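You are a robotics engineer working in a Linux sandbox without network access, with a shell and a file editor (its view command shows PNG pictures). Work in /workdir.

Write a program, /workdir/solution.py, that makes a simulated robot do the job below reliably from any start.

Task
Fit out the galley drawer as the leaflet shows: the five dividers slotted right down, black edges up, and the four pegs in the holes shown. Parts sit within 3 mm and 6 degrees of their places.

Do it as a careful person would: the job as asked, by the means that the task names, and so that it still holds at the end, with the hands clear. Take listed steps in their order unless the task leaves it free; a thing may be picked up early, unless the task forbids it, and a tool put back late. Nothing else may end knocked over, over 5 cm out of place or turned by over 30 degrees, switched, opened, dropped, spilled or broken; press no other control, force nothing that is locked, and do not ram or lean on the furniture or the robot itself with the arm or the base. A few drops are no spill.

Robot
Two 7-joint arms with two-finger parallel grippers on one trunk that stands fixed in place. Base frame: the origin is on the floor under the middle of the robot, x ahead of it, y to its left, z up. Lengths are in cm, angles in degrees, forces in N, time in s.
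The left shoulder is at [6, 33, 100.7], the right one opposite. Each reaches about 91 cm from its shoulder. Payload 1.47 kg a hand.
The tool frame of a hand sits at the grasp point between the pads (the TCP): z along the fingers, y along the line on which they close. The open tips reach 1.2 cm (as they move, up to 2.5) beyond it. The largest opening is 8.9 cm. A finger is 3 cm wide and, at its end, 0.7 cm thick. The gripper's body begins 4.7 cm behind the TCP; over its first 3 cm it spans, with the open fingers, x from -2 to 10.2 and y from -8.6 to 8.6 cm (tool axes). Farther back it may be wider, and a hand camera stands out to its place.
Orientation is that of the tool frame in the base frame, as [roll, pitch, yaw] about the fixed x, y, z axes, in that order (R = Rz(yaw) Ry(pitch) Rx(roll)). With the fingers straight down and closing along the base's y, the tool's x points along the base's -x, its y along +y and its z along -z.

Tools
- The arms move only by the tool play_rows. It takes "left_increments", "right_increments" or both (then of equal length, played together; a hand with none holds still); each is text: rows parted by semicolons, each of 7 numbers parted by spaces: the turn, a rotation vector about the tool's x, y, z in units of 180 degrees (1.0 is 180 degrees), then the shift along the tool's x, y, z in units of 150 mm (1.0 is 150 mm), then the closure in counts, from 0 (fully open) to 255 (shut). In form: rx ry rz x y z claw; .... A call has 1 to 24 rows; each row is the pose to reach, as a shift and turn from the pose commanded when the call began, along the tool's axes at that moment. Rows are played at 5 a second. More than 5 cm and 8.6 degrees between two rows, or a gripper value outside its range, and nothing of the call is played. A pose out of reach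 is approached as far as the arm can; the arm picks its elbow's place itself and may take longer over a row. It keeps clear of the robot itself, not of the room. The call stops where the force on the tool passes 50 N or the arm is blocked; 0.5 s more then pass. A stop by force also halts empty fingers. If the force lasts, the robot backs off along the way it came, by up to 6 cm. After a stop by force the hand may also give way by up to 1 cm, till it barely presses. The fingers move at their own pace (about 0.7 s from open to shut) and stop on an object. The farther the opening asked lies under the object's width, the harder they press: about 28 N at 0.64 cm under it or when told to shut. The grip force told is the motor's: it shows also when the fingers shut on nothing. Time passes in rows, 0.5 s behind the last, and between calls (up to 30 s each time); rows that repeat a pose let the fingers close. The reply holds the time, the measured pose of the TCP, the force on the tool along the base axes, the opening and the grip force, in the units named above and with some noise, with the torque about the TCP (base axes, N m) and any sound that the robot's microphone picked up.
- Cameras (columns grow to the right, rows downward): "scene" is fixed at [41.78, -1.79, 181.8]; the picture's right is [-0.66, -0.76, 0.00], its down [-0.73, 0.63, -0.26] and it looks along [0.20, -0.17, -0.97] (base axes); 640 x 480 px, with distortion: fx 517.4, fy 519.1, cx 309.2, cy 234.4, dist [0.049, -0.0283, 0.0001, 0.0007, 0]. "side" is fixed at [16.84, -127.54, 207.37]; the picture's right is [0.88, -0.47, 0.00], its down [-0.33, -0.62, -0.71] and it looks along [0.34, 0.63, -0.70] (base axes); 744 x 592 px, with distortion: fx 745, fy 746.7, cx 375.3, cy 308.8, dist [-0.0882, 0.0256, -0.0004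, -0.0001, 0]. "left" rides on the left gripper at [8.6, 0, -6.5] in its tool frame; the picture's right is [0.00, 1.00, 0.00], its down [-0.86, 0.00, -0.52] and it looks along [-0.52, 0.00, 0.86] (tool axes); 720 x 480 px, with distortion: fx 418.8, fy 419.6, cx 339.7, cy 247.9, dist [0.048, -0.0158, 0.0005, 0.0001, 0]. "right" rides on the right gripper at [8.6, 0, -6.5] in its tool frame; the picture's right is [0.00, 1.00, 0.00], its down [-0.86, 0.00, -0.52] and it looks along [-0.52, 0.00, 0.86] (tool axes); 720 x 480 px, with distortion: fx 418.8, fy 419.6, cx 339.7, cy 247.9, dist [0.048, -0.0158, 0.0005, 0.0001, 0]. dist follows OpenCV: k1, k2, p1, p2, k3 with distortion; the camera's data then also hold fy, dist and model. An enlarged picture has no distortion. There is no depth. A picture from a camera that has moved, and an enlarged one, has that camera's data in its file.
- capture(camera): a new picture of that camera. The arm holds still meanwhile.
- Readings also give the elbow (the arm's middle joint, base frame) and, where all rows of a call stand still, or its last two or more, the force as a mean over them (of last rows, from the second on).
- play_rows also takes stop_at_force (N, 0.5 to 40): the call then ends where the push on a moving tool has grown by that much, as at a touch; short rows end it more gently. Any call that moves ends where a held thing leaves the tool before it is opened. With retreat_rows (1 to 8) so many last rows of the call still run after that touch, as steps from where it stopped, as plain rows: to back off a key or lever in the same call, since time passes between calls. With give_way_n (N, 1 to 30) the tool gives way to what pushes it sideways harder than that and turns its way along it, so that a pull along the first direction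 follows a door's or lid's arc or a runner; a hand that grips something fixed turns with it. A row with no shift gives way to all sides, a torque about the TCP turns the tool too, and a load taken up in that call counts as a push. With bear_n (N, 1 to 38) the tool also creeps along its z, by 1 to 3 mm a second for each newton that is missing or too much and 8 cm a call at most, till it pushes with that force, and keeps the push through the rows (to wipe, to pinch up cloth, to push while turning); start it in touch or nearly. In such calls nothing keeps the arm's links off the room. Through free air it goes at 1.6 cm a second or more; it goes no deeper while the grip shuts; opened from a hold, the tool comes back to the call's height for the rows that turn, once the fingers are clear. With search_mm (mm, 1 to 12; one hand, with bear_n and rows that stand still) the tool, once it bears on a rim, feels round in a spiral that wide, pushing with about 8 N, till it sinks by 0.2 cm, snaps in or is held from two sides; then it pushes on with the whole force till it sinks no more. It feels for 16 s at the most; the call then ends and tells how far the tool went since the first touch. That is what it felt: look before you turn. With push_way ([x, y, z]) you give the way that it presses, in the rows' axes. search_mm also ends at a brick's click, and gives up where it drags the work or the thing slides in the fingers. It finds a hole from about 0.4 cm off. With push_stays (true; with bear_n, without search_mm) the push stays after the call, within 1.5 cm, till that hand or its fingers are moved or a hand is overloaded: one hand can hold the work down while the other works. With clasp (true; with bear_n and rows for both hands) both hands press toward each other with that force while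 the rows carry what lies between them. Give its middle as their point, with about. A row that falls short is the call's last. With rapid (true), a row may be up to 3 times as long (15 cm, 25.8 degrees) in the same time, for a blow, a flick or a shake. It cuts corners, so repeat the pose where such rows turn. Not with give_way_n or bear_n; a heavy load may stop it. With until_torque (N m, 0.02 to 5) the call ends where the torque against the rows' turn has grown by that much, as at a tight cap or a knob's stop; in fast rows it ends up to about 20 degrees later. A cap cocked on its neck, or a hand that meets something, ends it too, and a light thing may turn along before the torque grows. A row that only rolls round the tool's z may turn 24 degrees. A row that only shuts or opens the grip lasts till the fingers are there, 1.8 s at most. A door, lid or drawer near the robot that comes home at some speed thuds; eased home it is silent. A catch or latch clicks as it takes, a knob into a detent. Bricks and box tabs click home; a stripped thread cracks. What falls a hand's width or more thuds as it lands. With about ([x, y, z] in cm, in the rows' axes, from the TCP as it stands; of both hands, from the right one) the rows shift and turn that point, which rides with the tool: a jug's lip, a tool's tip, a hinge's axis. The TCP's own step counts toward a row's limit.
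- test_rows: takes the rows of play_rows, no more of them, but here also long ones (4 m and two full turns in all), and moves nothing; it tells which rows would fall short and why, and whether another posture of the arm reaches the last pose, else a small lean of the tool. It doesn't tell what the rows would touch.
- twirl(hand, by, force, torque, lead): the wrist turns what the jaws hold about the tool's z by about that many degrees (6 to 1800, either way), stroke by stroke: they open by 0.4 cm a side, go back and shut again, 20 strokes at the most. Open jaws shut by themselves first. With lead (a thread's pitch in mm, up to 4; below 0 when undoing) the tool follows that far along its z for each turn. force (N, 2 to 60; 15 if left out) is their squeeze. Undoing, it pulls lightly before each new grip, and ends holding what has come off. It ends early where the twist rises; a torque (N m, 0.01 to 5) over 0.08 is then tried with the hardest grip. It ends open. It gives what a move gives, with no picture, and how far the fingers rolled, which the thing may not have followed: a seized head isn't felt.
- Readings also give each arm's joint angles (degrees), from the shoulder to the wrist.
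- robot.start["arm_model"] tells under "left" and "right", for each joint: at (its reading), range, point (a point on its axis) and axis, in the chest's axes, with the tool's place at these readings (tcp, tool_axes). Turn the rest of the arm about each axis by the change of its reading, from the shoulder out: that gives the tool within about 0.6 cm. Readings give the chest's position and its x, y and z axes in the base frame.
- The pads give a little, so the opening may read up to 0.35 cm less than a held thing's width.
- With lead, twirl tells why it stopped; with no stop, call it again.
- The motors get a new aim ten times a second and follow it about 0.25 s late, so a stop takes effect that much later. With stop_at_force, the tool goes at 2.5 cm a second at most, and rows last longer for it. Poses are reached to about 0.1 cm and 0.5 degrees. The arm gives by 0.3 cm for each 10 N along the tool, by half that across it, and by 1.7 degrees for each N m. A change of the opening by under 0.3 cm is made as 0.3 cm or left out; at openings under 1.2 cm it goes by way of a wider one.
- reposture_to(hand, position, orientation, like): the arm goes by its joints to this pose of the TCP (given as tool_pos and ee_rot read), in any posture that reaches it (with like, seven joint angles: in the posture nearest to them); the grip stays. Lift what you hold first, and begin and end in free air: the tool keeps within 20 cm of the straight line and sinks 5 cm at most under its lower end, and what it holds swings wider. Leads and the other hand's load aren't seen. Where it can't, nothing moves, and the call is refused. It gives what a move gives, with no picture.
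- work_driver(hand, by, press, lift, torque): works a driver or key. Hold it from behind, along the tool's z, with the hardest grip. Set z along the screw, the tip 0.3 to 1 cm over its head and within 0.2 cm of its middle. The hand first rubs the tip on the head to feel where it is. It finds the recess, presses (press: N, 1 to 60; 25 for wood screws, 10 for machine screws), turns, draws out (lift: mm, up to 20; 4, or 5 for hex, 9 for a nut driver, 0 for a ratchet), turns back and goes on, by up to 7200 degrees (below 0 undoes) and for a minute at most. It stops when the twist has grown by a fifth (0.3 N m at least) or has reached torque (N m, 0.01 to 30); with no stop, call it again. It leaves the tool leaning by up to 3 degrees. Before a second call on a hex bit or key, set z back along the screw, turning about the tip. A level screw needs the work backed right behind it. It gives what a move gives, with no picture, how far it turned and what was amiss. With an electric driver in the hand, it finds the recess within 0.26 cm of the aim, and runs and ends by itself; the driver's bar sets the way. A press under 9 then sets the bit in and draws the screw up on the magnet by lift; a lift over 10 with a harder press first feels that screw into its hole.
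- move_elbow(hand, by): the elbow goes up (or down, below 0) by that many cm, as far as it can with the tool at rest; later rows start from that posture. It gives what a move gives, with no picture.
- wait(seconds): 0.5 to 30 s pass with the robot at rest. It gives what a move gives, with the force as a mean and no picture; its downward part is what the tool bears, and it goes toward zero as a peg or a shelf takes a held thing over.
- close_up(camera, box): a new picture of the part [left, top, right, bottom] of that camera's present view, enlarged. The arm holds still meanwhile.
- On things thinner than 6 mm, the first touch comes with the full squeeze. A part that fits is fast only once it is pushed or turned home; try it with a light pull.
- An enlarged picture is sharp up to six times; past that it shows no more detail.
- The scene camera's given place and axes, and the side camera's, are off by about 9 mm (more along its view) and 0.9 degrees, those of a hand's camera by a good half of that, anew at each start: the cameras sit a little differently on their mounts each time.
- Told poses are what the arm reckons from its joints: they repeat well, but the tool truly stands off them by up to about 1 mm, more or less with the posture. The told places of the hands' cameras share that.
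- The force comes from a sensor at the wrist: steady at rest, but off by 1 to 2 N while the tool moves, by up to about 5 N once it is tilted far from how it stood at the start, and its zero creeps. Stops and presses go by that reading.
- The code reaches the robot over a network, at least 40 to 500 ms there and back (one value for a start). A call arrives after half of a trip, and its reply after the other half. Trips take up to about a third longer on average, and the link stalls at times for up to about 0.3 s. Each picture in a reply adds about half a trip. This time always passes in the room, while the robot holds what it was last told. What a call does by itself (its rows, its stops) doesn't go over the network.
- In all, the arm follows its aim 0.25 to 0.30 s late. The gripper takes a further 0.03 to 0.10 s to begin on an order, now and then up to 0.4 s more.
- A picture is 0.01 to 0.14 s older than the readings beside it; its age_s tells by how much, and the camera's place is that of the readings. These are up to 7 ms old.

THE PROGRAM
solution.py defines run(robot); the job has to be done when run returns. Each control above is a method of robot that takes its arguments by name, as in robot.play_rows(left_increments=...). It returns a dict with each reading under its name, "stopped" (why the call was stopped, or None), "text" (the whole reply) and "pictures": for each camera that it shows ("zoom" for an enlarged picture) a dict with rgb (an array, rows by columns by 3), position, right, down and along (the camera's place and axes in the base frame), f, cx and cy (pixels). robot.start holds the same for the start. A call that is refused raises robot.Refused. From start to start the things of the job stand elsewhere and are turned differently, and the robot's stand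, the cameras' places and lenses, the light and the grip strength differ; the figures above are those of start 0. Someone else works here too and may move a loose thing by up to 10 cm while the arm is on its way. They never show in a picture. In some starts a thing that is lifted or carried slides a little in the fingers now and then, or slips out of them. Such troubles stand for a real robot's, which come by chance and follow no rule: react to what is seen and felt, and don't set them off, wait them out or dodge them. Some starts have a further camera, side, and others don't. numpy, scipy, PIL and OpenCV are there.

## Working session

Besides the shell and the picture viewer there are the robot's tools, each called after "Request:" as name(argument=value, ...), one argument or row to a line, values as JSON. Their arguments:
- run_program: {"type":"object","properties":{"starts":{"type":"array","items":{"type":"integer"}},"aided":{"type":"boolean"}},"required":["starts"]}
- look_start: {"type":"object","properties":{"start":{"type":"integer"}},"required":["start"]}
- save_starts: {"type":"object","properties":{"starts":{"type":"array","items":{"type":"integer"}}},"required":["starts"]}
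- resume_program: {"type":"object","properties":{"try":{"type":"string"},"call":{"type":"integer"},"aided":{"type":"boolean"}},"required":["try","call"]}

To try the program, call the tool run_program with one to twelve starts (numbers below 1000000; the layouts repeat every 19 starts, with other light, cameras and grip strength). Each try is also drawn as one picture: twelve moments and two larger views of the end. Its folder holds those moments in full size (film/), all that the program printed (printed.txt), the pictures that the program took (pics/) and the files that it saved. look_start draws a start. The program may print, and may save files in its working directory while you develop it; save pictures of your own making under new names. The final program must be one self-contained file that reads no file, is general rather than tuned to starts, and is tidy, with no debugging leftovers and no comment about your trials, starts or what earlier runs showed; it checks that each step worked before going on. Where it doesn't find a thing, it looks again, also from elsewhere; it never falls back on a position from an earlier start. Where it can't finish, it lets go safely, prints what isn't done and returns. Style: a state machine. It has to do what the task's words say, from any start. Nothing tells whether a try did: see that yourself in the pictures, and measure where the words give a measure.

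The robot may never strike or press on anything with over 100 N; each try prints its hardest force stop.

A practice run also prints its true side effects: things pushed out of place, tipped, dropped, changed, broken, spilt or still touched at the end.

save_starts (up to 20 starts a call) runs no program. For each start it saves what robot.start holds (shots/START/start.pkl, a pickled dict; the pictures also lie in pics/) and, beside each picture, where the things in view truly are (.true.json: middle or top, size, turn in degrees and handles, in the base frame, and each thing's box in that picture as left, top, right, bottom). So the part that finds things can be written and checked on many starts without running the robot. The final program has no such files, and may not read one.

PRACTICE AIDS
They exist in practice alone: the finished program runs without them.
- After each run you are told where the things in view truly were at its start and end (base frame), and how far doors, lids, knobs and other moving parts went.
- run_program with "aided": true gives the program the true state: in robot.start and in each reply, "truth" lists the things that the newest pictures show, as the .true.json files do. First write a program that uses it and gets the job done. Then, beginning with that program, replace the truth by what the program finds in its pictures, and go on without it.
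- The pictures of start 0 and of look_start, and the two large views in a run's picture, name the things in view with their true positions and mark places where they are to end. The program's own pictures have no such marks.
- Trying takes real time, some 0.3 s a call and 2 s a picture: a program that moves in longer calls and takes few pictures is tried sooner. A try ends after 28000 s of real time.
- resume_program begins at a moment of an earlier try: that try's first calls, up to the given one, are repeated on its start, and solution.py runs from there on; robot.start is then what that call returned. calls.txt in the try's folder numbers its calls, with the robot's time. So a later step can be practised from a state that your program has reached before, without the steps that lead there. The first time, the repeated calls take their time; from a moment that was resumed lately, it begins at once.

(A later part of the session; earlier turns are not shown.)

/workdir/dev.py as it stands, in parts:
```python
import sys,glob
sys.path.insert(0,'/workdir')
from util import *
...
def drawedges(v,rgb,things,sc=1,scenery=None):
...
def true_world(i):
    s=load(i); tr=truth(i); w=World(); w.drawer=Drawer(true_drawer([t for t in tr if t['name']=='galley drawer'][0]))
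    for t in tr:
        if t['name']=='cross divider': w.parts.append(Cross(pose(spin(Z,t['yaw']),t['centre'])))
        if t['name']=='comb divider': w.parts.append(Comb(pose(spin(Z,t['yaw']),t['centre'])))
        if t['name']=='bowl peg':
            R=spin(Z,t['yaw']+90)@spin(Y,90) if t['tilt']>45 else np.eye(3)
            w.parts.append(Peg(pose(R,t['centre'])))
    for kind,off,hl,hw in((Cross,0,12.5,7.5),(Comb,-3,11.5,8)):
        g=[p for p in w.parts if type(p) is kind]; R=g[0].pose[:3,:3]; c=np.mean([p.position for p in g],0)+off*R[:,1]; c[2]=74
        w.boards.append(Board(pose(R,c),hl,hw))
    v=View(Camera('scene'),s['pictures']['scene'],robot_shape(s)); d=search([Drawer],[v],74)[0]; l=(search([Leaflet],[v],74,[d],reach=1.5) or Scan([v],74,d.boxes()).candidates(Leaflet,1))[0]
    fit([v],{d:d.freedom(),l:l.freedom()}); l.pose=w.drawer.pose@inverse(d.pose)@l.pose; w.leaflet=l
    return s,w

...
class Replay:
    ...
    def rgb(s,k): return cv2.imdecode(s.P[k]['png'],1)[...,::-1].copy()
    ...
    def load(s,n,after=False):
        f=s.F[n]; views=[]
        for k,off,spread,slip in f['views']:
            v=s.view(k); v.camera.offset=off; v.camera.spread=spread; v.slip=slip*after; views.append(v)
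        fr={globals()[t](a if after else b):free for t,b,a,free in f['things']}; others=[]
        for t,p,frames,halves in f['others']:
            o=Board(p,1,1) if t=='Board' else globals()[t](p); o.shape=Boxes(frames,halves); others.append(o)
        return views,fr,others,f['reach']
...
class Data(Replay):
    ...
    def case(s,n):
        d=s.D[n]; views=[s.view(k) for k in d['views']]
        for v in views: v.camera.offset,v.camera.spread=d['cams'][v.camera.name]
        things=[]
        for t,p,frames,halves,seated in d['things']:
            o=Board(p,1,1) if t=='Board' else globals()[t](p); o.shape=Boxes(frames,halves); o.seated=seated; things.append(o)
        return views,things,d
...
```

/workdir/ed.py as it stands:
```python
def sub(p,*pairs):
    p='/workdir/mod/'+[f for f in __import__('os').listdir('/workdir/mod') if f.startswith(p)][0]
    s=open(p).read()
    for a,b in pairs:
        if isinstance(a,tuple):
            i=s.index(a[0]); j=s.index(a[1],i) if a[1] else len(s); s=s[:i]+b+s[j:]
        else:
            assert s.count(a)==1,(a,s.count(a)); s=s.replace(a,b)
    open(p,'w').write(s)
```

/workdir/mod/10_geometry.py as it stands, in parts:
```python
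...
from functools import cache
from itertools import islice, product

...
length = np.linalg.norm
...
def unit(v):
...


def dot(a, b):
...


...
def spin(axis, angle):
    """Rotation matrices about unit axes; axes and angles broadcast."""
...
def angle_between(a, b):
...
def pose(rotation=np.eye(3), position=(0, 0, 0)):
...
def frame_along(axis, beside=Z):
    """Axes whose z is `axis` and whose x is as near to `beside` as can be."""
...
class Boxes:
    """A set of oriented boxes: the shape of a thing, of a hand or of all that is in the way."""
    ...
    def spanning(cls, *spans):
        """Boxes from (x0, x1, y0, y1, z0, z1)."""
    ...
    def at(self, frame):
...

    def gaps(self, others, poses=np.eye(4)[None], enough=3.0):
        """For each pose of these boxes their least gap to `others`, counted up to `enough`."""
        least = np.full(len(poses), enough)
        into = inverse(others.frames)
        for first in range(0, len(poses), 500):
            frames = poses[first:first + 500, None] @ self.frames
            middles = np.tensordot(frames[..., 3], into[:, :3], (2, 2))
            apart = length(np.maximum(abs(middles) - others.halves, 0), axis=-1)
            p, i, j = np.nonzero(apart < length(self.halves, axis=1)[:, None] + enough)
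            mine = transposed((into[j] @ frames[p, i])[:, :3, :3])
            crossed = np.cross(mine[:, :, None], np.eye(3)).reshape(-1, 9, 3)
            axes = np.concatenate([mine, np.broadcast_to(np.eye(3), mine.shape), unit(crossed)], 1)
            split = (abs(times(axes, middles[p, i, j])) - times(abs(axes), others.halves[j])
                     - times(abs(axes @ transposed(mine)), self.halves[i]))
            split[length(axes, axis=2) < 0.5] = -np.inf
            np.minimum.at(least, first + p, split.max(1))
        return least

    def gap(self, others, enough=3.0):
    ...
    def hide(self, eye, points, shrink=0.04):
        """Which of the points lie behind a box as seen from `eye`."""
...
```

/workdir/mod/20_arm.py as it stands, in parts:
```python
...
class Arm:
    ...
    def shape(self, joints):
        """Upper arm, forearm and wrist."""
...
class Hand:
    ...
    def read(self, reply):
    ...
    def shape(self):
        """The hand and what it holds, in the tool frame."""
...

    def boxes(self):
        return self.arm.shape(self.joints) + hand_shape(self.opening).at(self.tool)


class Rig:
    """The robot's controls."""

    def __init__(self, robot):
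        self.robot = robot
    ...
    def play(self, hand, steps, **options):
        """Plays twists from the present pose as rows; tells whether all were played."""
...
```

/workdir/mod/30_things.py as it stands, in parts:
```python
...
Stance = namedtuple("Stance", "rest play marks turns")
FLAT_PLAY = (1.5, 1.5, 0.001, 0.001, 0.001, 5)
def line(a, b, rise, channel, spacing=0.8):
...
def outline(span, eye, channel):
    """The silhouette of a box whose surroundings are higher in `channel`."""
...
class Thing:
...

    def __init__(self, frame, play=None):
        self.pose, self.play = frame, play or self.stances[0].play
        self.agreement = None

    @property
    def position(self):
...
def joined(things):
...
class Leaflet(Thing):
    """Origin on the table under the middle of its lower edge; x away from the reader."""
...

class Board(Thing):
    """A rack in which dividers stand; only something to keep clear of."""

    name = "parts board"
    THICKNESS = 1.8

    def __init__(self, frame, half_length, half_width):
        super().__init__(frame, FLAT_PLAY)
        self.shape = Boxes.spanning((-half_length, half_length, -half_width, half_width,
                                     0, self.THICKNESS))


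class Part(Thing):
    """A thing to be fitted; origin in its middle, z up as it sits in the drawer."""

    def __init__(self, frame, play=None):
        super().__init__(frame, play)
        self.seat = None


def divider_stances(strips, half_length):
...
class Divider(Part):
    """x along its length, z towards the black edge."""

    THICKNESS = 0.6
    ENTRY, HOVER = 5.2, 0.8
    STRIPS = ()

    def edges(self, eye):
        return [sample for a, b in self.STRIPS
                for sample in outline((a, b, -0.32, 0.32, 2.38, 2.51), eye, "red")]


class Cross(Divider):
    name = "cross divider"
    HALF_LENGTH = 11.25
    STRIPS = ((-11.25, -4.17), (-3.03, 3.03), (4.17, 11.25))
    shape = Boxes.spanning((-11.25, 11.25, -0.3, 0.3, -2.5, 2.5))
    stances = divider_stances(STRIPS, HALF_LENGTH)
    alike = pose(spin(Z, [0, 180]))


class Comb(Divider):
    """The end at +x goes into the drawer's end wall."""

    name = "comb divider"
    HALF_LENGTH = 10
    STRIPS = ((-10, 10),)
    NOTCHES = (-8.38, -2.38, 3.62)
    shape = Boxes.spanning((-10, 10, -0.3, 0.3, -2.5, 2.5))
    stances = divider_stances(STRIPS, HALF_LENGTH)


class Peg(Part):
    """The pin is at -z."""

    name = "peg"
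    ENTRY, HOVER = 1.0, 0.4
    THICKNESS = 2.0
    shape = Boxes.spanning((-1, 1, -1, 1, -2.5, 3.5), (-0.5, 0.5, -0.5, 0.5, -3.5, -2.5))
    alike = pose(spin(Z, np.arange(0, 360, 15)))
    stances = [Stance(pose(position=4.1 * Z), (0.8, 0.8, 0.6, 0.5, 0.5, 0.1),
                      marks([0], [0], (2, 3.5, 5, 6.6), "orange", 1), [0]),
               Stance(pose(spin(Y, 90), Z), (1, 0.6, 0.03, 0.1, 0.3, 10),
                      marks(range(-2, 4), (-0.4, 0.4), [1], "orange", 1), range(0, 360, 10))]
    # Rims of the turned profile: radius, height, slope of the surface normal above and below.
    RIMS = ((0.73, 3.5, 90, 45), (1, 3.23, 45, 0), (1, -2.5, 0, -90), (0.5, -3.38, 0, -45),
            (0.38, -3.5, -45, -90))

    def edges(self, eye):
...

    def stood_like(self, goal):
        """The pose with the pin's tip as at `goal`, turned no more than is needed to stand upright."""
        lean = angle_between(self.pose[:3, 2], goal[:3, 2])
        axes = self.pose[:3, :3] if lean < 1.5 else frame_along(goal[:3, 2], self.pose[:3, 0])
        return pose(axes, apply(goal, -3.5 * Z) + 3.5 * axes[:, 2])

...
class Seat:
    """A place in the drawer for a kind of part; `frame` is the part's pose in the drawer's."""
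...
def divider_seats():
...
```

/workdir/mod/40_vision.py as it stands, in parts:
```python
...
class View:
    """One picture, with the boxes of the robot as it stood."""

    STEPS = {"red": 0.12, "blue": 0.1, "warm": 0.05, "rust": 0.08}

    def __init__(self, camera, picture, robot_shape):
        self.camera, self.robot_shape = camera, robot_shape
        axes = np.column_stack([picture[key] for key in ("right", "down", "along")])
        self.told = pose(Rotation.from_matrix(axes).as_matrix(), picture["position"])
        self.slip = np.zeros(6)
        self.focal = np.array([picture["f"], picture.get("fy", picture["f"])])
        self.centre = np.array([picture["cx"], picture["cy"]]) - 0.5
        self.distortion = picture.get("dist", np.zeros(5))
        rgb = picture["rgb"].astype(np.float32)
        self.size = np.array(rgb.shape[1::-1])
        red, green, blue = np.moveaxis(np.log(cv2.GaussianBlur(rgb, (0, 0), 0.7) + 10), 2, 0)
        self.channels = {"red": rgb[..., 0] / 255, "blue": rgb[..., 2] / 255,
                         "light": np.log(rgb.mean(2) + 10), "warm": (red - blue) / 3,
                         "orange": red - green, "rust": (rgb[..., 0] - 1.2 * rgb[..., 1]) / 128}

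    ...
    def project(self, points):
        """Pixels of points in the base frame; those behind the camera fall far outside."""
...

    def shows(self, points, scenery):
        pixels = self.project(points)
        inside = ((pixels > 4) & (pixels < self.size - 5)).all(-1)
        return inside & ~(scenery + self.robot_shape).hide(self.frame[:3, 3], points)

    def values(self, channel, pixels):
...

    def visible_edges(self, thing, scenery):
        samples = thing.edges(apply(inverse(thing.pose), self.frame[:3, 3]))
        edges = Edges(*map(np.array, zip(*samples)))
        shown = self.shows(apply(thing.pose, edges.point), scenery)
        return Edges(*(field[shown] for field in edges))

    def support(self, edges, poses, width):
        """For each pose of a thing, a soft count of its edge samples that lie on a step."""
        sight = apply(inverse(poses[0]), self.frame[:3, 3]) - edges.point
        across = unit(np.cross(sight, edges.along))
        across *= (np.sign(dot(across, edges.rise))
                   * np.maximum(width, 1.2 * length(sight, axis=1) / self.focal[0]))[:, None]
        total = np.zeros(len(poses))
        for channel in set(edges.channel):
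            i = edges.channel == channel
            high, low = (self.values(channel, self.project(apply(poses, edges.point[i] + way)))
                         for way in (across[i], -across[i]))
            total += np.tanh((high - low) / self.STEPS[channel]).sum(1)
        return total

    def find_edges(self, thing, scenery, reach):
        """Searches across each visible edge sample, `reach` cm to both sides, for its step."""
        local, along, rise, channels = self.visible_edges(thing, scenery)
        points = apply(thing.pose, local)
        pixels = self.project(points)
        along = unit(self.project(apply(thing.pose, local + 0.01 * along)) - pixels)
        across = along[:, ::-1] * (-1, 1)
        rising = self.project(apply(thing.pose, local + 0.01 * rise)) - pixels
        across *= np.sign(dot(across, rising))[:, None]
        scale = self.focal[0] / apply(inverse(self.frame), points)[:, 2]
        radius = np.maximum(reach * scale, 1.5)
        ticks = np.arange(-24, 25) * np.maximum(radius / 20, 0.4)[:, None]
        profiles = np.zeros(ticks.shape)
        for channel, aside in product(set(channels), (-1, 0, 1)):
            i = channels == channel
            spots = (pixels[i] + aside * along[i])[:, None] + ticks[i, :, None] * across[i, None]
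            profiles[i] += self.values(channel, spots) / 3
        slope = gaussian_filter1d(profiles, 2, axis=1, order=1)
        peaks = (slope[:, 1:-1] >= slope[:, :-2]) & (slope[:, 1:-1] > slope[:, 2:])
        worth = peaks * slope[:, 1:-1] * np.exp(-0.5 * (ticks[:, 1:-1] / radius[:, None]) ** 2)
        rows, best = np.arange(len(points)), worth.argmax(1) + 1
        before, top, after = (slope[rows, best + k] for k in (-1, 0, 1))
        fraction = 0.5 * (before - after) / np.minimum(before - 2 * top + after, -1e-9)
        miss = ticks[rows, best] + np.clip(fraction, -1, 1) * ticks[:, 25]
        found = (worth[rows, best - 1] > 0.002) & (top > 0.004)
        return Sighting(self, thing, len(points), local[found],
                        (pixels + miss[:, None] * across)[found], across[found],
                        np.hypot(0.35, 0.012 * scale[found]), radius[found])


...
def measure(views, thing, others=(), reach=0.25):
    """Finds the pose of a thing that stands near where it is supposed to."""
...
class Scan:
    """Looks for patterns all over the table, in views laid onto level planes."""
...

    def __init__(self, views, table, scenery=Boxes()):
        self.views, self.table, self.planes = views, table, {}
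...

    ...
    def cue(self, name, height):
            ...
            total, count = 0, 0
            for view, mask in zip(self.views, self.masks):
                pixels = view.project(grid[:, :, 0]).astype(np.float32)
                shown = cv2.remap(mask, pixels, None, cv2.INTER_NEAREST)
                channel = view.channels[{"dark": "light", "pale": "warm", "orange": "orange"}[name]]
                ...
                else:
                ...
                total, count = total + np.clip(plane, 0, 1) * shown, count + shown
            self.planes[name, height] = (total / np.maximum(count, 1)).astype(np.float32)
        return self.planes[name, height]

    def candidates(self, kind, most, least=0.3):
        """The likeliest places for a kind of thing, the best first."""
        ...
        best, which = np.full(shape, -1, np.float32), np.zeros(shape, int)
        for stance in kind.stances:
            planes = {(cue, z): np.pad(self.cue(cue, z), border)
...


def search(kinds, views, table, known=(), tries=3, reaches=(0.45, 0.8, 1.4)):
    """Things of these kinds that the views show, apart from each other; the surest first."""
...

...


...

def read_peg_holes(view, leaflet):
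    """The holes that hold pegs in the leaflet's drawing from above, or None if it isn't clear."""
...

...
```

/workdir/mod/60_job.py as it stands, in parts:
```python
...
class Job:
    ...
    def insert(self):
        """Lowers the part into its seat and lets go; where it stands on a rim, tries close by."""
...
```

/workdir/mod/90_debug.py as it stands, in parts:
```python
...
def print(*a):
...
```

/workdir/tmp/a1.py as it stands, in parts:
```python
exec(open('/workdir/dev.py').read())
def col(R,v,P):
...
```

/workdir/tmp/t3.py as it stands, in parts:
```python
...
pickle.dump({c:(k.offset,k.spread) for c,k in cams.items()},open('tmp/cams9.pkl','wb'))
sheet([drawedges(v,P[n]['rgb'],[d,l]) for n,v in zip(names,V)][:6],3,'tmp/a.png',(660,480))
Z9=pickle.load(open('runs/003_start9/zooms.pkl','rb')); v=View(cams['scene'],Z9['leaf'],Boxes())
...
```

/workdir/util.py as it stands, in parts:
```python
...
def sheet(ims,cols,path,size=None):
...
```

```bash
cd /workdir && cp -r mod mod_bak1 && cat > tmp/e1.py <<'EOF'
import sys; sys.path.insert(0,'/workdir')
from ed import sub
sub('30',
('''    def __init__(self, frame, play=None):
        super().__init__(frame, play)
        self.seat = None
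''','''    LOOSE_PLAY = (0.4, 0.4, 0.4, 4, 4, 4)

    def __init__(self, frame, play=None):
        super().__init__(frame, play)
        self.seat = None

    @property
    def upright(self):
        return self.pose[2, 2] > 0.98
'''),
('''    def boxes(self):
        return self.shape.at(self.pose)

    def screens''','''    def boxes(self):
        return self.shape.at(self.pose)

    def look_alikes(self):
        """Its pose, and those that a scan cannot tell from it."""
        return [self.pose]

    def screens'''),
(('    STRIPS = ()','class Cross'),'''    STRIPS = NOTCHES = NOTCH_SPAN = ()
    HALF_LENGTH = 0
    LOOSE_PLAY = (0.5, 0.3, 0.3, 4, 1.5, 1.5)

    def edges(self, eye):
        samples = [sample for a, b in self.STRIPS
                   for sample in outline((a, b, -0.32, 0.32, 2.38, 2.51), eye, "red")]
        if abs(unit(eye)[1]) > 0.25:
            face, end, foot = 0.3 * np.sign(eye[1]), self.HALF_LENGTH, -1 if self.upright else -2.4
            cuts = [(x + side, *self.NOTCH_SPAN) for x in self.NOTCHES for side in (-0.35, 0.35)]
            for x, low, high in cuts + [(-end, foot, 2.2), (end, foot, 2.2)]:
                samples += line((x, face, max(low, foot)), (x, face, high), X, "light", 0.6)
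            if not self.upright:
                samples += line((-end, face, -2.5), (end, face, -2.5), Z, "light")
        return samples


'''),
('''    HALF_LENGTH = 11.25
''','''    COUNT = 3
    HALF_LENGTH = 11.25
    NOTCHES, NOTCH_SPAN = (-3.6, 3.6), (0, 2)
'''),
('''    HALF_LENGTH = 10
''','''    COUNT = 2
    HALF_LENGTH = 10
'''),
('    NOTCHES = (-8.38, -2.38, 3.62)\n','    NOTCHES, NOTCH_SPAN = (-8.38, -2.38, 3.62), (-2, 0)\n'),
('''    stances = divider_stances(STRIPS, HALF_LENGTH)


class Peg''','''    stances = divider_stances(STRIPS, HALF_LENGTH)

    def look_alikes(self):
        return [self.pose, self.pose @ pose(spin(Z, 180))]


def peg_stance(tilt, height, play):
    axis = spin(Y, tilt) @ Z
    pattern = [(along * axis[0], aside, round(height + along * axis[2]), "orange", 0.1)
               for along, aside in product((-2.5, -1.2, 0, 1.2, 2.5), (-0.3, 0.3))]
    return Stance(pose(spin(Y, tilt), height * Z), play, pattern, range(0, 360, 10) if tilt else [0])


class Peg'''),
('''    name = "peg"
''','''    name = "peg"
    COUNT = 4
'''),
(('    stances = [Stance(pose(position=4.1','    # Rims'),'''    stances = [peg_stance(0, 4.1, (0.8, 0.8, 0.6, 0.5, 0.5, 0.1)),
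               peg_stance(90, 1, (1, 0.6, 0.03, 0.1, 0.3, 10)),
               peg_stance(90, 2.7, (1, 0.6, 0.1, 0.1, 1, 10))]
    tumbles = [peg_stance(tilt, height, (0.7, 0.7, 0.7, 6, 10, 10))
               for tilt, heights in ((0, (7, 11)), (25, (3.5, 5)), (50, (3, 4.5, 6.5)),
                                     (72, (2, 3.5, 5, 7)), (90, (4, 6, 8))) for height in heights]
'''),
('''    def stood_like(self''','''    def look_alikes(self):
        end_for_end = pose(spin(Y, 180), Z)
        return [self.pose] + [self.pose @ end_for_end] * (not self.upright or self.play[4] > 1)

    def stood_like(self'''))
sub('40',
('"warm": 0.05, "rust": 0.08}','"warm": 0.05, "rust": 0.08, "light": 0.15}'),
('"orange": red - green,','"orange": red - 0.6 * green - 0.4 * blue,\n                        '),
('''            total += np.tanh((high - low) / self.STEPS[channel]).sum(1)
''','''            steps = np.tanh((high - low) / self.STEPS[channel])
            total += (1.5 * abs(steps) - 0.5 if channel == "light" else steps).sum(1)
'''),
('''        peaks = (slope''','''        slope[channels == "light"] = abs(slope[channels == "light"]) / 2
        peaks = (slope'''),
('''    def visible_edges(self''','''    def segments(self):
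        """The straight edges in the picture, each as the rays through its ends."""
        grey = np.clip(np.exp(self.channels["light"]) - 10, 0, 255).astype(np.uint8)
        ends = cv2.createLineSegmentDetector().detect(grey)[0].reshape(-1, 2, 2)
        ends = ends[length(ends[:, 0] - ends[:, 1], axis=1) > 18]
        flat = cv2.undistortPoints((ends.reshape(-1, 1, 2) - self.centre) / self.focal, np.eye(3),
                                   np.array(self.distortion, float)).reshape(-1, 2, 2)
        return unit(np.insert(flat, 2, 1, axis=2) @ self.frame[:3, :3].T)

    def contrast(self, ends):
        """For lines in space, given by their ends: how plainly an edge runs along them, -1 to 2."""
        pixels = self.project(np.linspace(ends[..., 0, :], ends[..., 1, :], 10))
        across = 1.5 * unit(pixels[-1] - pixels[0])[..., ::-1] * (-1, 1)
        steps = self.values("light", pixels + across) - self.values("light", pixels - across)
        inside = ((pixels > 0) & (pixels < self.size)).all(-1)
        return (3 * abs((np.tanh(steps / 0.12) * inside).mean(0)) - inside.mean(0))

    def visible_edges(self'''),
(('    def __init__(self, views, table, scenery','            for view, mask in zip'),'''    def __init__(self, views, table, scenery):
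        self.views, self.table, self.scenery, self.planes = views, table, scenery, {}

    def mask(self, view, height):
        """The pixels that nothing covers that reaches up to this height."""
        mask = np.ones(view.size[::-1], np.uint8)
        boxes = (self.scenery + view.robot_shape).corners()
        for corners in view.project(boxes[boxes[..., 2].max(1) > self.table + height + 0.1]):
            if abs(corners).max() < 9000:
                cv2.fillConvexPoly(mask, cv2.convexHull(corners.round().astype(np.int32)), 0)
        return mask

    def cue(self, name, height):
        """How dark, pale or orange each cell is against its surroundings, from 0 to 1."""
        if (name, height) not in self.planes:
            grid = np.stack(np.meshgrid(self.XS, self.YS, [self.table + height], indexing="ij"), -1)
            total, count = 0, 0
'''),
('for view, mask in zip(self.views, self.masks):','for view in self.views:'),
('cv2.remap(mask, pixels','cv2.remap(self.mask(view, height), pixels'),
('(total / np.maximum(count, 1))','(total / np.maximum(count, min(2, len(self.views))))'),
('def candidates(self, kind, most, least=0.3):','def candidates(self, kind, stances, most, least=0.3):'),
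('for stance in kind.stances:','for stance in stances:'),
(('def search(kinds','def read_peg_holes'),'''def lines_in_space(views, table, scenery, most=24):
    """The ends of straight edges above the table that several views show and nothing known has."""
    rays, found = [view.segments() for view in views], []
    for (mine, view), (theirs, other) in permutations(zip(rays, views), 2):
        eye, apart = view.frame[:3, 3], other.frame[:3, 3] - view.frame[:3, 3]
        normals = unit(np.cross(theirs[:, 0], theirs[:, 1]))
        depths = (normals @ apart) / (mine @ normals.T + 1e-9)
        heights = eye[2] + depths * mine[..., 2:] - table
        i, j = np.nonzero(((heights > 0.3) & (heights < 12) & (depths > 0)).all(1))
        ends = eye + depths[i, :, j, None] * mine[i]
        span = length(ends[:, 1] - ends[:, 0], axis=1)
        middle = ends.mean(1) - other.frame[:3, 3]
        seen = (angle_between(theirs[j], middle[:, None]).max(1)
                < angle_between(theirs[j, 0], theirs[j, 1]))
        found.append(ends[seen & (span > 4) & (span < 24) & (abs(np.diff(ends[..., 2])[:, 0]) < 0.6 * span)])
    ends = np.concatenate(found)
    ends = ends[(abs(ends.mean(1)[:, :2] - (78, 0)) < (30, 70)).all(1)]
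    scores = sum(view.contrast(ends) for view in views) * np.sqrt(length(ends[:, 1] - ends[:, 0], axis=1))
    ends = ends[np.argsort(-scores)[:4000]]
    points = np.linspace(ends[:, 0], ends[:, 1], 5).reshape(-1, 3)
    gaps = Boxes.spanning(np.zeros(6)).gaps(scenery, pose(position=points), 1.0).reshape(5, -1)
    ends, lines = ends[np.median(gaps, axis=0) > 0.25], []
    while len(ends) and len(lines) < most:
        lines.append(ends[0])
        off = length(np.cross(ends - ends[0, 0], unit(ends[0, 1] - ends[0, 0])), axis=2)
        ends = ends[off.max(1) > 0.7]
    return lines


def fallen_dividers(kinds, views, table, scenery, most=8):
    """The likeliest poses of dividers that lie anyhow, built on lines that may be long edges."""
    trials = []
    for ends in lines_in_space(views, table, scenery):
        along, span = unit(ends[1] - ends[0]), length(ends[1] - ends[0])
        widths = spin(along, np.arange(0, 360, 3)) @ frame_along(along)[:, 0]
        widths = widths[ends.mean(0)[2] + 5 * widths[:, 2] > table]
        scores = sum(view.contrast(ends + 4.95 * widths[:, None]) for view in views)
        peaks = np.flatnonzero((scores >= np.roll(scores, 1)) & (scores >= np.roll(scores, -1)))
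        for width, kind, up, way in product(widths[peaks[np.argsort(-scores[peaks])[:3]]], kinds,
                                            (1, -1), (1, -1)):
            axes = frame_along(up * width, way * along)
            slack = max(kind.HALF_LENGTH - span / 2, 0) + 0.4
            if way > 0 or len(kind.alike) == 1:
                thing = kind(pose(axes, ends.mean(0) + 2.5 * width - 0.3 * axes[:, 1] * np.sign(axes[2, 1])),
                             kind.LOOSE_PLAY)
                poses = thing.pose @ pose(position=np.arange(-slack, slack, 0.3)[:, None] * X)
                support = sum(view.support(view.visible_edges(thing, scenery), poses, 0.2) for view in views)
                thing.pose = poses[support.argmax()]
                trials.append((support.max(), thing))
    return [thing for _, thing in sorted(trials, key=lambda trial: -trial[0])[:most]]


def confirm(candidates, views, known=(), reaches=(0.25,)):
    """Those candidates that the views bear out, measured and apart; the surest first."""
    def set_slips(slips):
        for view, slip in zip(views, slips):
            view.slip = slip

    def same(thing, other):
        crossing = isinstance(thing, Divider) and abs(dot(thing.pose[:3, 0], other.pose[:3, 0])) < 0.8
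        return thing.boxes().gap(other.boxes()) < -0.25 and not crossing

    trials, found = [], []
    for candidate, reach in product(candidates, reaches):
        for frame in candidate.look_alikes():
            set_slips(np.zeros((len(views), 6)))
            thing = type(candidate)(frame, candidate.play)
            measure(views, thing, known, reach)
            trials.append((thing, [view.slip for view in views]))
    set_slips(np.zeros((len(views), 6)))
    for thing, slips in sorted(trials, key=lambda trial: -trial[0].agreement.worth):
        rivals = found + [other for other in known if isinstance(other, Part)]
        if thing.agreement.good and not any(same(thing, other) for other in rivals):
            if not found:
                set_slips(slips)
            found.append(thing)
    return found


def search(kind, views, table, known=(), tries=3, reaches=(0.45, 0.8, 1.4)):
    """A large thing, wherever the views show it, or None."""
    candidates = Scan(views, table, joined(known)).candidates(kind, kind.stances, tries)
    return next(iter(confirm(candidates, views, known, reaches)), None)


def find_missing(views, table, known, empty_seats):
    """The parts that are not among the known things: first as they usually stand, then anyhow."""
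    things = list(known)
    for usual, family in product((True, False, False), ((Cross, Comb), (Peg,))):
        kinds = [kind for kind in family if sum(type(thing) is kind for thing in things) < kind.COUNT]
        scan = Scan(views, table, joined(things))
        candidates = [part for part in empty_seats if type(part) in kinds]
        for kind in kinds:
            candidates += scan.candidates(kind, kind.stances, 8)
        if Peg in kinds and not usual:
            candidates += scan.candidates(Peg, Peg.tumbles, 8)
        elif kinds and not usual:
            candidates += fallen_dividers(kinds, views, table, joined(things))
        for part in confirm(candidates, views, things):
            if (part.agreement.views > 1 and part.agreement.share > (0.7 if usual else 0.6)
                    and sum(type(thing) is type(part) for thing in things) < part.COUNT):
                things.append(part)
    return things[len(known):]


'''))
sub('10',('from itertools import islice, product','from itertools import islice, permutations, product'))
EOF
python tmp/e1.py; cat > tmp/f1.py <<'EOF'
exec(open('/workdir/dev.py').read())
import time
NAMES={'cross divider':Cross,'comb divider':Comb,'bowl peg':Peg}
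def seats_(): return divider_seats()+[Seat(Peg,u,v) for v in(4,-4) for u in(-13.5,-6.5)]
def rep(p,truth):
    t=min([t for t in truth if NAMES.get(t['name']) is type(p)],key=lambda t:length(p.position-t['centre']))
    return '%s%s t%d/%d e%.1f %.2f/%d/%d'%(p.name[:3],p.position.round().astype(int),angle_between(p.pose[:3,2],Z),t['tilt'],length(p.position-t['centre']),*p.agreement)
if __name__=='__main__':
  for a in sys.argv[1:]:
    st,n=map(int,a.split('/')); R=Data(13,st); views,things,d=R.case(n); t0=time.time()
    known=[t for t in things if not isinstance(t,Part) or t.seated or length(t.position-d['spot'])>0]
    dr=things[0]; filled=[t.position for t in known if isinstance(t,Part)]
    empty=[s.kind(dr.pose@s.frame,(0.1,0.1,0.5,1,1,0.3)) for s in seats_() if min(length(np.array(filled)-(dr.pose@s.frame)[:3,3],axis=1))>1]
    found=find_missing(views,d['table'],known,empty)
    print(a,'%.0fs'%(time.time()-t0),'missing',9-len(filled),'|',' | '.join(rep(p,d['truth']) for p in found),flush=True)
EOF
(python tmp/f1.py 1/0 2/0 4/0 6/0 7/0 > tmp/o1 2>&1 &  python tmp/f1.py 10/0 11/0 13/0 14/0 14/2 > tmp/o2 2>&1; wait); cat tmp/o1 tmp/o2
```

```text
1/0 30s missing 1 | com[61  4 82] t14/14 e0.1 0.83/904/10
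2/0 5s missing 1 | cro[65 12 79] t1/0 e0.5 0.83/591/10
4/0 32s missing 1 | com[ 71 -15  76] t117/123 e0.2 0.72/635/10
6/0 6s missing 1 | com[60  4 78] t0/0 e0.1 0.88/388/8
7/0 21s missing 1 | cro[61  9 86] t160/21 e4.7 0.60/644/8
10/0 7s missing 1 | com[ 72 -33  77] t0/4 e0.6 0.72/487/8
11/0 4s missing 1 | cro[71 28 77] t0/0 e0.2 0.91/659/10
13/0 14s missing 4 | com[69 -5 78] t1/0 e0.2 0.76/454/8 | peg[ 88 -40  78] t0/0 e0.2 0.83/217/5 | peg[ 58 -36  78] t1/0 e0.1 0.71/255/7 | peg[ 60 -41  78] t0/0 e0.2 0.71/173/4
14/0 20s missing 1 | cro[70 29 75] t90/17 e26.9 0.75/458/10
14/2 31s missing 3 | peg[65 13 77] t90/90 e0.1 0.88/672/10 | peg[70 11 77] t90/90 e0.2 0.78/595/10 | cro[65  0 79] t84/90 e0.3 0.62/614/9
```

```bash
cd /workdir && cat > tmp/f2.py <<'EOF'
exec(open('/workdir/tmp/f1.py').read().replace("__name__=='__main__'","0"))
ims=[]
for a in sys.argv[1:]:
    st,n=map(int,a.split('/')); R=Data(13,st); views,things,d=R.case(n); t0=time.time()
    L=lines_in_space(views,d['table'],joined(things)); t1=time.time()
    kinds=[k for k in (Cross,Comb) if sum(type(t) is k for t in things)<k.COUNT]
    C=fallen_dividers(kinds,views,d['table'],joined(things)); t2=time.time()
    print(a,'%.0f %.0f'%(t1-t0,t2-t1),d['spot'])
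    for c in C[:6]:
        measure(views,c,things); print('  ',rep(c,d['truth']),'worth %.0f'%c.agreement.worth,'gap %.1f'%c.boxes().gap(joined(things)))
    best=max(C[:6],key=lambda c:c.agreement.worth)
    for v in (views[0],views[-2]):
        im=drawedges(v,R.rgb(v.index),[best],2)
        for k,l in enumerate(L):
            u=(v.project(l)*2+.5).astype(int); cv2.line(im,tuple(u[0].tolist()),tuple(u[1].tolist()),(255,0,0),1); cv2.putText(im,str(k),tuple(u[0].tolist()),0,.5,(255,0,255),1)
        if v is views[0]:
            u=(v.project(np.array([d['spot']]))[0]*2).astype(int); im=im[max(u[1]-220,0):u[1]+220,max(u[0]-300,0):u[0]+300]
        ims.append(cv2.resize(im,(690,480),interpolation=cv2.INTER_AREA))
sheet(ims,2,'tmp/a.png')
EOF
python tmp/f2.py 7/0 14/0
```

```text
7/0 1 6 [60.93 11.3  76.92]
   cro[61  9 86] t160/21 e4.7 0.60/644/8 worth 216 gap 0.7
   cro[61 -1 78] t4/0 e0.2 0.87/485/10 worth 410 gap -0.7
   cro[61 -1 78] t6/0 e0.3 0.84/603/10 worth 491 gap -0.8
   cro[61  7 82] t130/21 e3.0 0.41/315/2 worth -135 gap -0.6
   cro[61  7 82] t117/21 e2.7 0.44/411/1 worth -112 gap -0.7
   cro[60 26 78] t156/21 e16.2 0.57/414/7 worth 108 gap -1.9
14/0 1 6 [64.6   3.35 76.92]
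   cro[68 28 76] t82/17 e25.8 0.54/546/4 worth 79 gap -0.6
   cro[69 29 76] t90/17 e26.2 0.64/445/9 worth 195 gap -0.4
   cro[69 24 78] t133/17 e21.4 0.61/512/7 worth 189 gap 0.1
   cro[69 28 76] t81/17 e25.8 0.53/486/6 worth 47 gap -0.4
   cro[67 29 76] t90/17 e26.1 0.69/463/9 worth 258 gap -0.4
   cro[67 29 76] t90/17 e26.1 0.69/462/9 worth 257 gap -0.4
```

View /workdir/tmp/a.png

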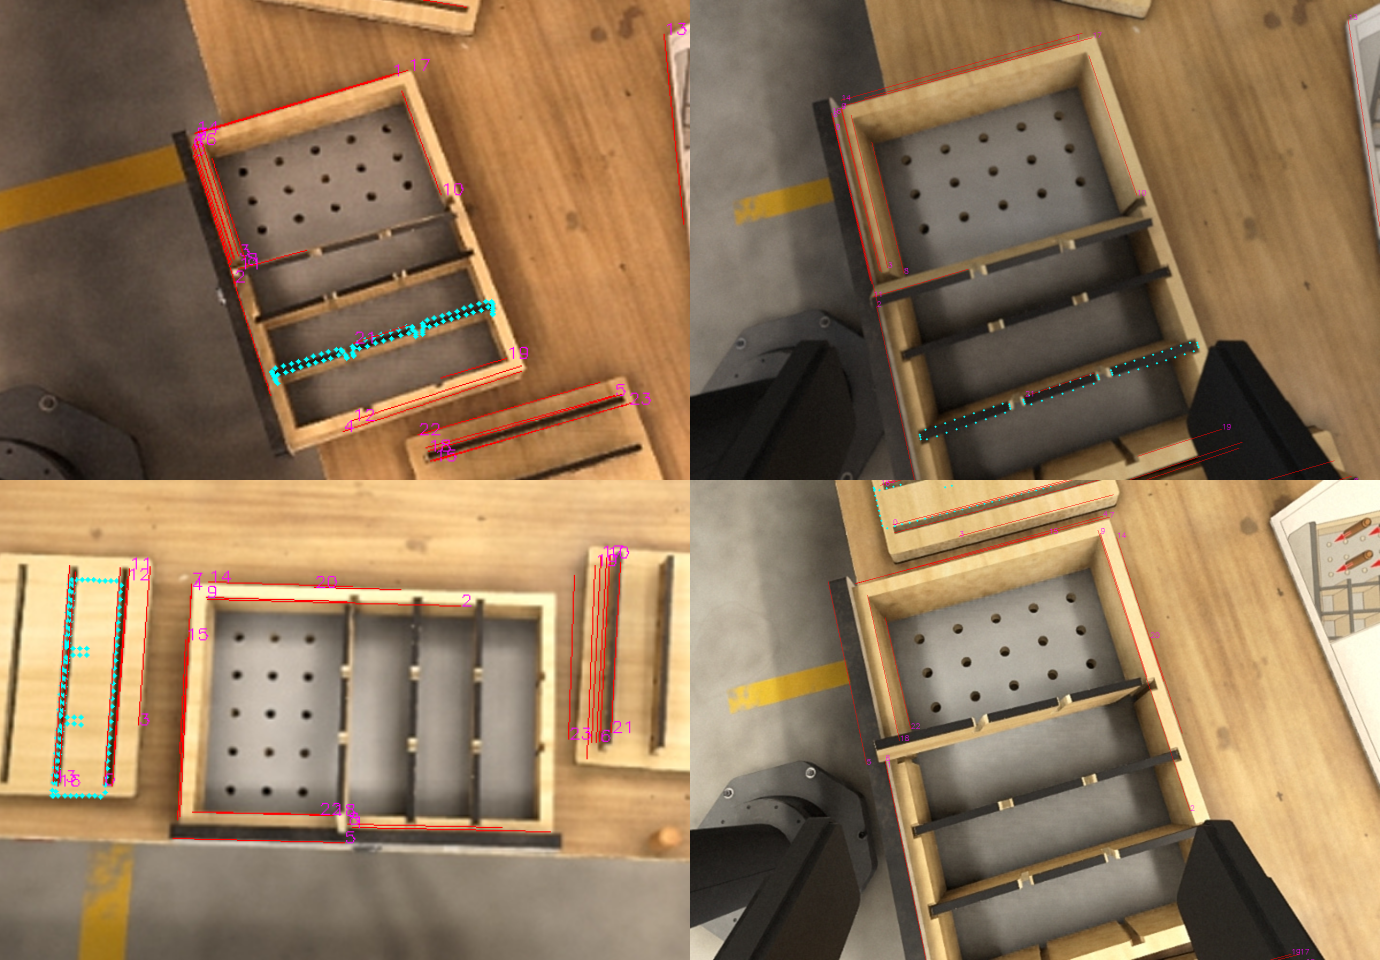

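```bash
cd /workdir && cat > tmp/e1.py <<'EOF'
import sys; sys.path.insert(0,'/workdir')
from ed import sub
sub('10',
('''    def gaps(self''','''    def edge_points(self, count):
        ends = self.corners()[:, [(k, k | bit) for k in range(8) for bit in (1, 2, 4) if not k & bit]]
        return np.linspace(ends[:, :, 0], ends[:, :, 1], count).reshape(-1, 3)

    def gaps(self'''))
sub('30',
(('class Board','class Part'),'''class Board(Thing):
    """The rack in which the dividers of one kind stand, one slot for each."""

    name = "parts board"

    def __init__(self, frame, kind):
        super().__init__(frame, FLAT_PLAY)
        self.kind, half = kind, kind.HALF_LENGTH + 0.2
        slots = 5 * (np.arange(kind.COUNT) - (kind.COUNT - 1) / 2)
        self.shape = Boxes.spanning((*kind.BOARD, 0, 1.8),
                                    *((-half, half, y - 0.35, y + 0.35, 0.4, 1.8) for y in slots))


'''),
('''    NOTCHES, NOTCH_SPAN = (-3.6, 3.6), (0, 2)
''','''    NOTCHES, NOTCH_SPAN = (-3.6, 3.6), (0, 2)
    BOARD = (-12.5, 12.5, -7.5, 7.5)
'''),
('''(-8.38, -2.38, 3.62), (-2, 0)
''','''(-8.38, -2.38, 3.62), (-2, 0)
    BOARD = (-11.5, 11.5, -11, 5)
'''))
sub('40',
('''        self.size = np.array(rgb.shape[1::-1])
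''','''        self.size = np.array(rgb.shape[1::-1])
        self.explained = np.zeros(rgb.shape[:2], np.uint8)
'''),
('''    def shows(self, points, scenery):
        pixels = self.project(points)
        inside = ((pixels > 4) & (pixels < self.size - 5)).all(-1)
        return inside & ~(scenery + self.robot_shape).hide(self.frame[:3, 3], points)
''','''    def fresh(self, pixels):
        """Which pixels are in the picture and not yet explained."""
        column, row = np.moveaxis(np.clip(pixels.round(), 0, self.size - 1).astype(int), -1, 0)
        return ((pixels > 4) & (pixels < self.size - 5)).all(-1) & (self.explained[row, column] == 0)

    def shows(self, points, scenery):
        return (self.fresh(self.project(points))
                & ~(scenery + self.robot_shape).hide(self.frame[:3, 3], points))

    def cover(self, corners):
        """A mask of the pixels that boxes with these corners cover."""
        mask = np.zeros_like(self.explained)
        for pixels in self.project(corners):
            if abs(pixels).max() < 9000:
                cv2.fillConvexPoly(mask, cv2.convexHull(pixels.round().astype(np.int32)), 1)
        return mask

    def explain(self, things):
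        """Marks the edges of known things, and all of the leaflet, as telling nothing new."""
        self.explained[:] = 0
        points = joined(things).edge_points(100)
        points = points[self.shows(points, joined(things))]
        radii = 1 + 0.22 * self.focal[0] / length(points - self.frame[:3, 3], axis=1)
        self.explained = self.cover(joined(t for t in things if type(t) is Leaflet).corners())
        for pixel, radius in zip(self.project(points).round().astype(int).tolist(), radii):
            cv2.circle(self.explained, pixel, round(radius), 1, -1)
'''),
('''        ends = ends[length(ends[:, 0] - ends[:, 1], axis=1) > 18]
''','''        fresh = self.fresh(np.linspace(ends[:, 0], ends[:, 1], 9)).mean(0) > 0.5
        ends = ends[fresh & (length(ends[:, 0] - ends[:, 1], axis=1) > 18)]
'''),
('''        inside = ((pixels > 0) & (pixels < self.size)).all(-1)
        return (3 * abs((np.tanh(steps / 0.12) * inside).mean(0)) - inside.mean(0))
''','''        fresh = self.fresh(pixels)
        return 3 * abs((np.tanh(steps / 0.12) * fresh).mean(0)) - fresh.mean(0)
'''),
(('    def mask(self, view, height)','    def cue('),''),
('''                shown = cv2.remap(self.mask(view, height), pixels''','''                boxes = (self.scenery + view.robot_shape).corners()
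                higher = boxes[boxes[..., 2].max(1) > self.table + height + 0.1]
                shown = cv2.remap(1 - view.cover(higher), pixels'''),
('''    things = list(known)
    for usual, family in product((True, False, False), ((Cross, Comb), (Peg,))):
        kinds = [kind for kind in family if sum(type(thing) is kind for thing in things) < kind.COUNT]
        scan = Scan(views, table, joined(things))
        candidates = [part for part in empty_seats if type(part) in kinds]
''','''    things = list(known)
    for usual, family in product((True, False, False), ((Cross, Comb), (Peg,))):
        kinds = [kind for kind in family if sum(type(thing) is kind for thing in things) < kind.COUNT]
        for view in views if kinds else ():
            view.explain(things)
        scan = Scan(views, table, joined(things))
        candidates = [part for part in hints if type(part) in kinds]
'''),('known, empty_seats):','known, hints):'))
EOF
python tmp/e1.py; python - <<'EOF'
s=open('/workdir/dev.py').read()
s=s.replace("o=Board(p,1,1) if t=='Board' else globals()[t](p); o.shape=Boxes(frames,halves); o.seated=seated","o=mkboard(p,frames,halves) if t=='Board' else globals()[t](p); o.seated=seated")
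s=s.replace("o=Board(p,1,1) if t=='Board' else globals()[t](p); o.shape=Boxes(frames,halves); others","o=mkboard(p,frames,halves) if t=='Board' else globals()[t](p); others")
s=s.replace("c=np.mean([p.position for p in g],0)+off*R[:,1]; c[2]=74\n        w.boards.append(Board(pose(R,c),hl,hw))","c=np.mean([p.position for p in g],0); c[2]=74\n        w.boards.append(Board(pose(R,c),kind))")
s=s.replace("d=search([Drawer],[v],74)[0]; l=(search([Leaflet],[v],74,[d],reach=1.5) or Scan([v],74,d.boxes()).candidates(Leaflet,1))[0]","d=search(Drawer,[v],74); l=search(Leaflet,[v],74,[d],12,[1.5]) or Scan([v],74,d.boxes()).candidates(Leaflet,Leaflet.stances,1)[0]")
s+='''
def mkboard(p,frames,halves):
    kind=Cross if halves[0][0]>12 else Comb
    return Board(p@pose(position=(0,3,0)) if kind is Comb and len(halves)==1 else p,kind)
'''
open('/workdir/dev.py','w').write(s)
EOF
python tmp/f2.py 7/0 14/0
```

```text
7/0 1 5 [60.93 11.3  76.92]
   cro[61  9 86] t160/21 e4.7 0.60/644/8 worth 216 gap 0.7
   cro[61 -1 78] t4/0 e0.2 0.87/485/10 worth 410 gap -0.7
   cro[61 -1 78] t6/0 e0.3 0.84/603/10 worth 491 gap -0.8
   cro[61  7 82] t130/21 e3.0 0.41/315/2 worth -135 gap -0.6
   cro[61  7 82] t117/21 e2.7 0.44/411/1 worth -112 gap -0.7
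   cro[60 26 78] t156/21 e16.2 0.57/414/7 worth 108 gap -1.9
14/0 1 6 [64.6   3.35 76.92]
   cro[68 28 76] t82/17 e25.7 0.53/543/4 worth 71 gap -0.6
   cro[65  1 84] t97/17 e3.7 0.44/546/3 worth -148 gap -0.0
   cro[69 24 78] t132/17 e21.4 0.57/510/6 worth 130 gap 0.1
   cro[69 28 76] t82/17 e25.6 0.58/535/7 worth 145 gap -0.3
   cro[65  1 84] t84/17 e3.5 0.34/427/0 worth -386 gap 0.3
   cro[69 29 76] t90/17 e26.2 0.64/455/9 worth 196 gap -0.2
```

View /workdir/tmp/a.png

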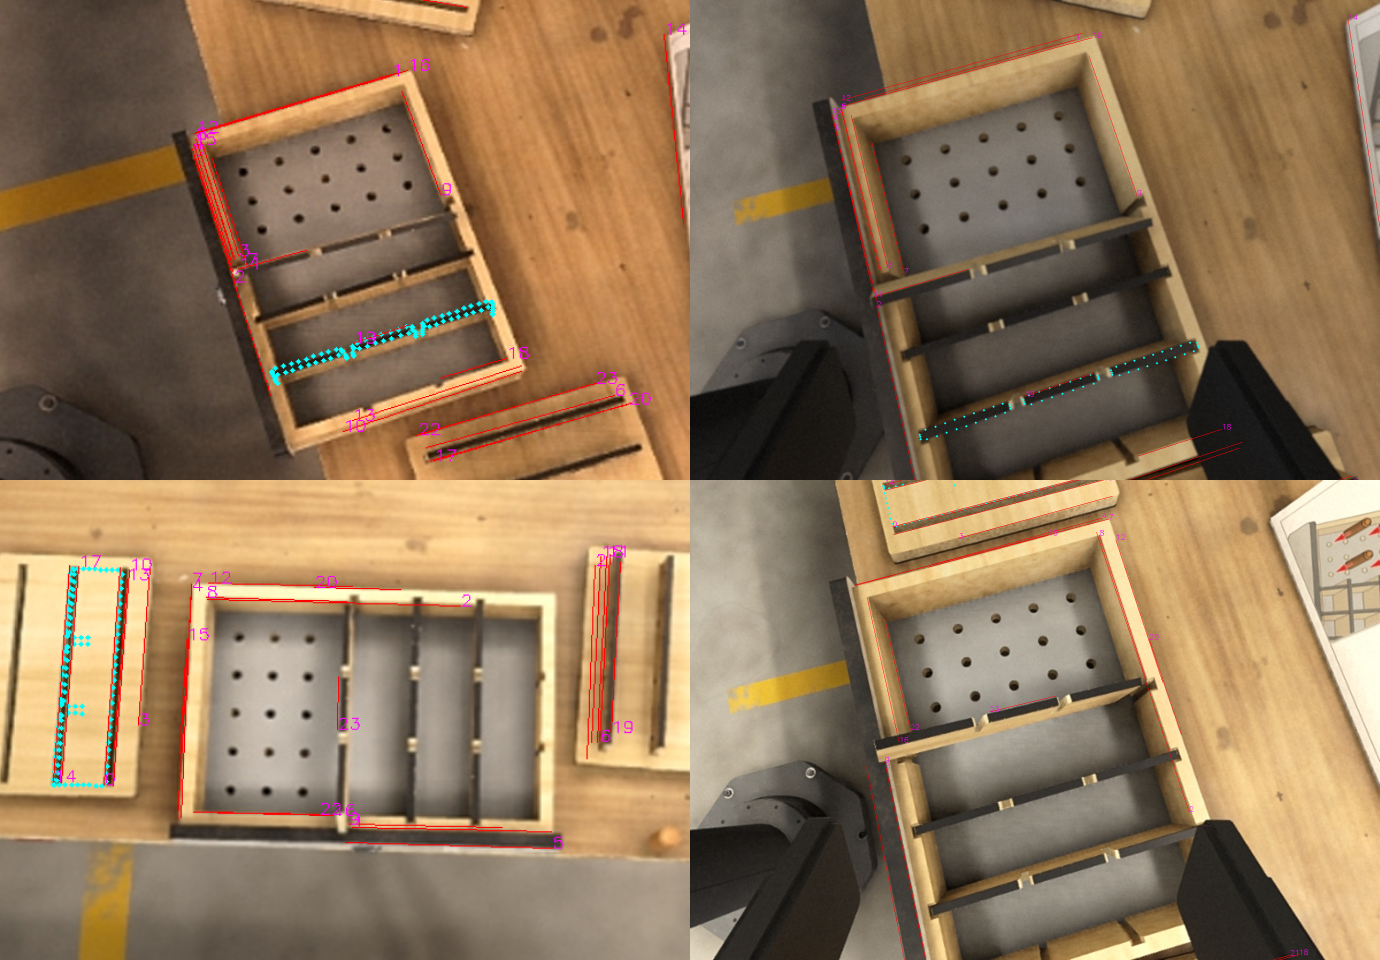

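```bash
cd /workdir && sed -i 's/    L=lines_in_space/    [v.explain(things) for v in views]; L=lines_in_space/; s/for c in C\[:6\]:/for c in C[:4]:/; s/max(C\[:6\]/max(C[:4]/' tmp/f2.py && python tmp/f2.py 7/0 14/0
```

```text
7/0 3 6 [60.93 11.3  76.92]
   cro[61 10 81] t20/21 e0.1 0.76/646/10 worth 446 gap -0.0
   cro[61  9 86] t165/21 e4.8 0.61/505/7 worth 187 gap 0.8
   cro[61  8 82] t33/21 e2.1 0.54/452/6 worth 71 gap -0.0
   cro[61 10 81] t20/21 e0.1 0.76/644/10 worth 440 gap -0.1
14/0 3 6 [64.6   3.35 76.92]
   cro[64  3 81] t16/17 e0.1 0.89/755/10 worth 664 gap -0.1
   cro[65  1 84] t98/17 e3.8 0.44/464/2 worth -127 gap 0.1
   cro[64  1 84] t75/17 e3.9 0.39/400/0 worth -222 gap 1.1
   cro[65  1 83] t84/17 e3.4 0.37/380/0 worth -267 gap 0.1
```

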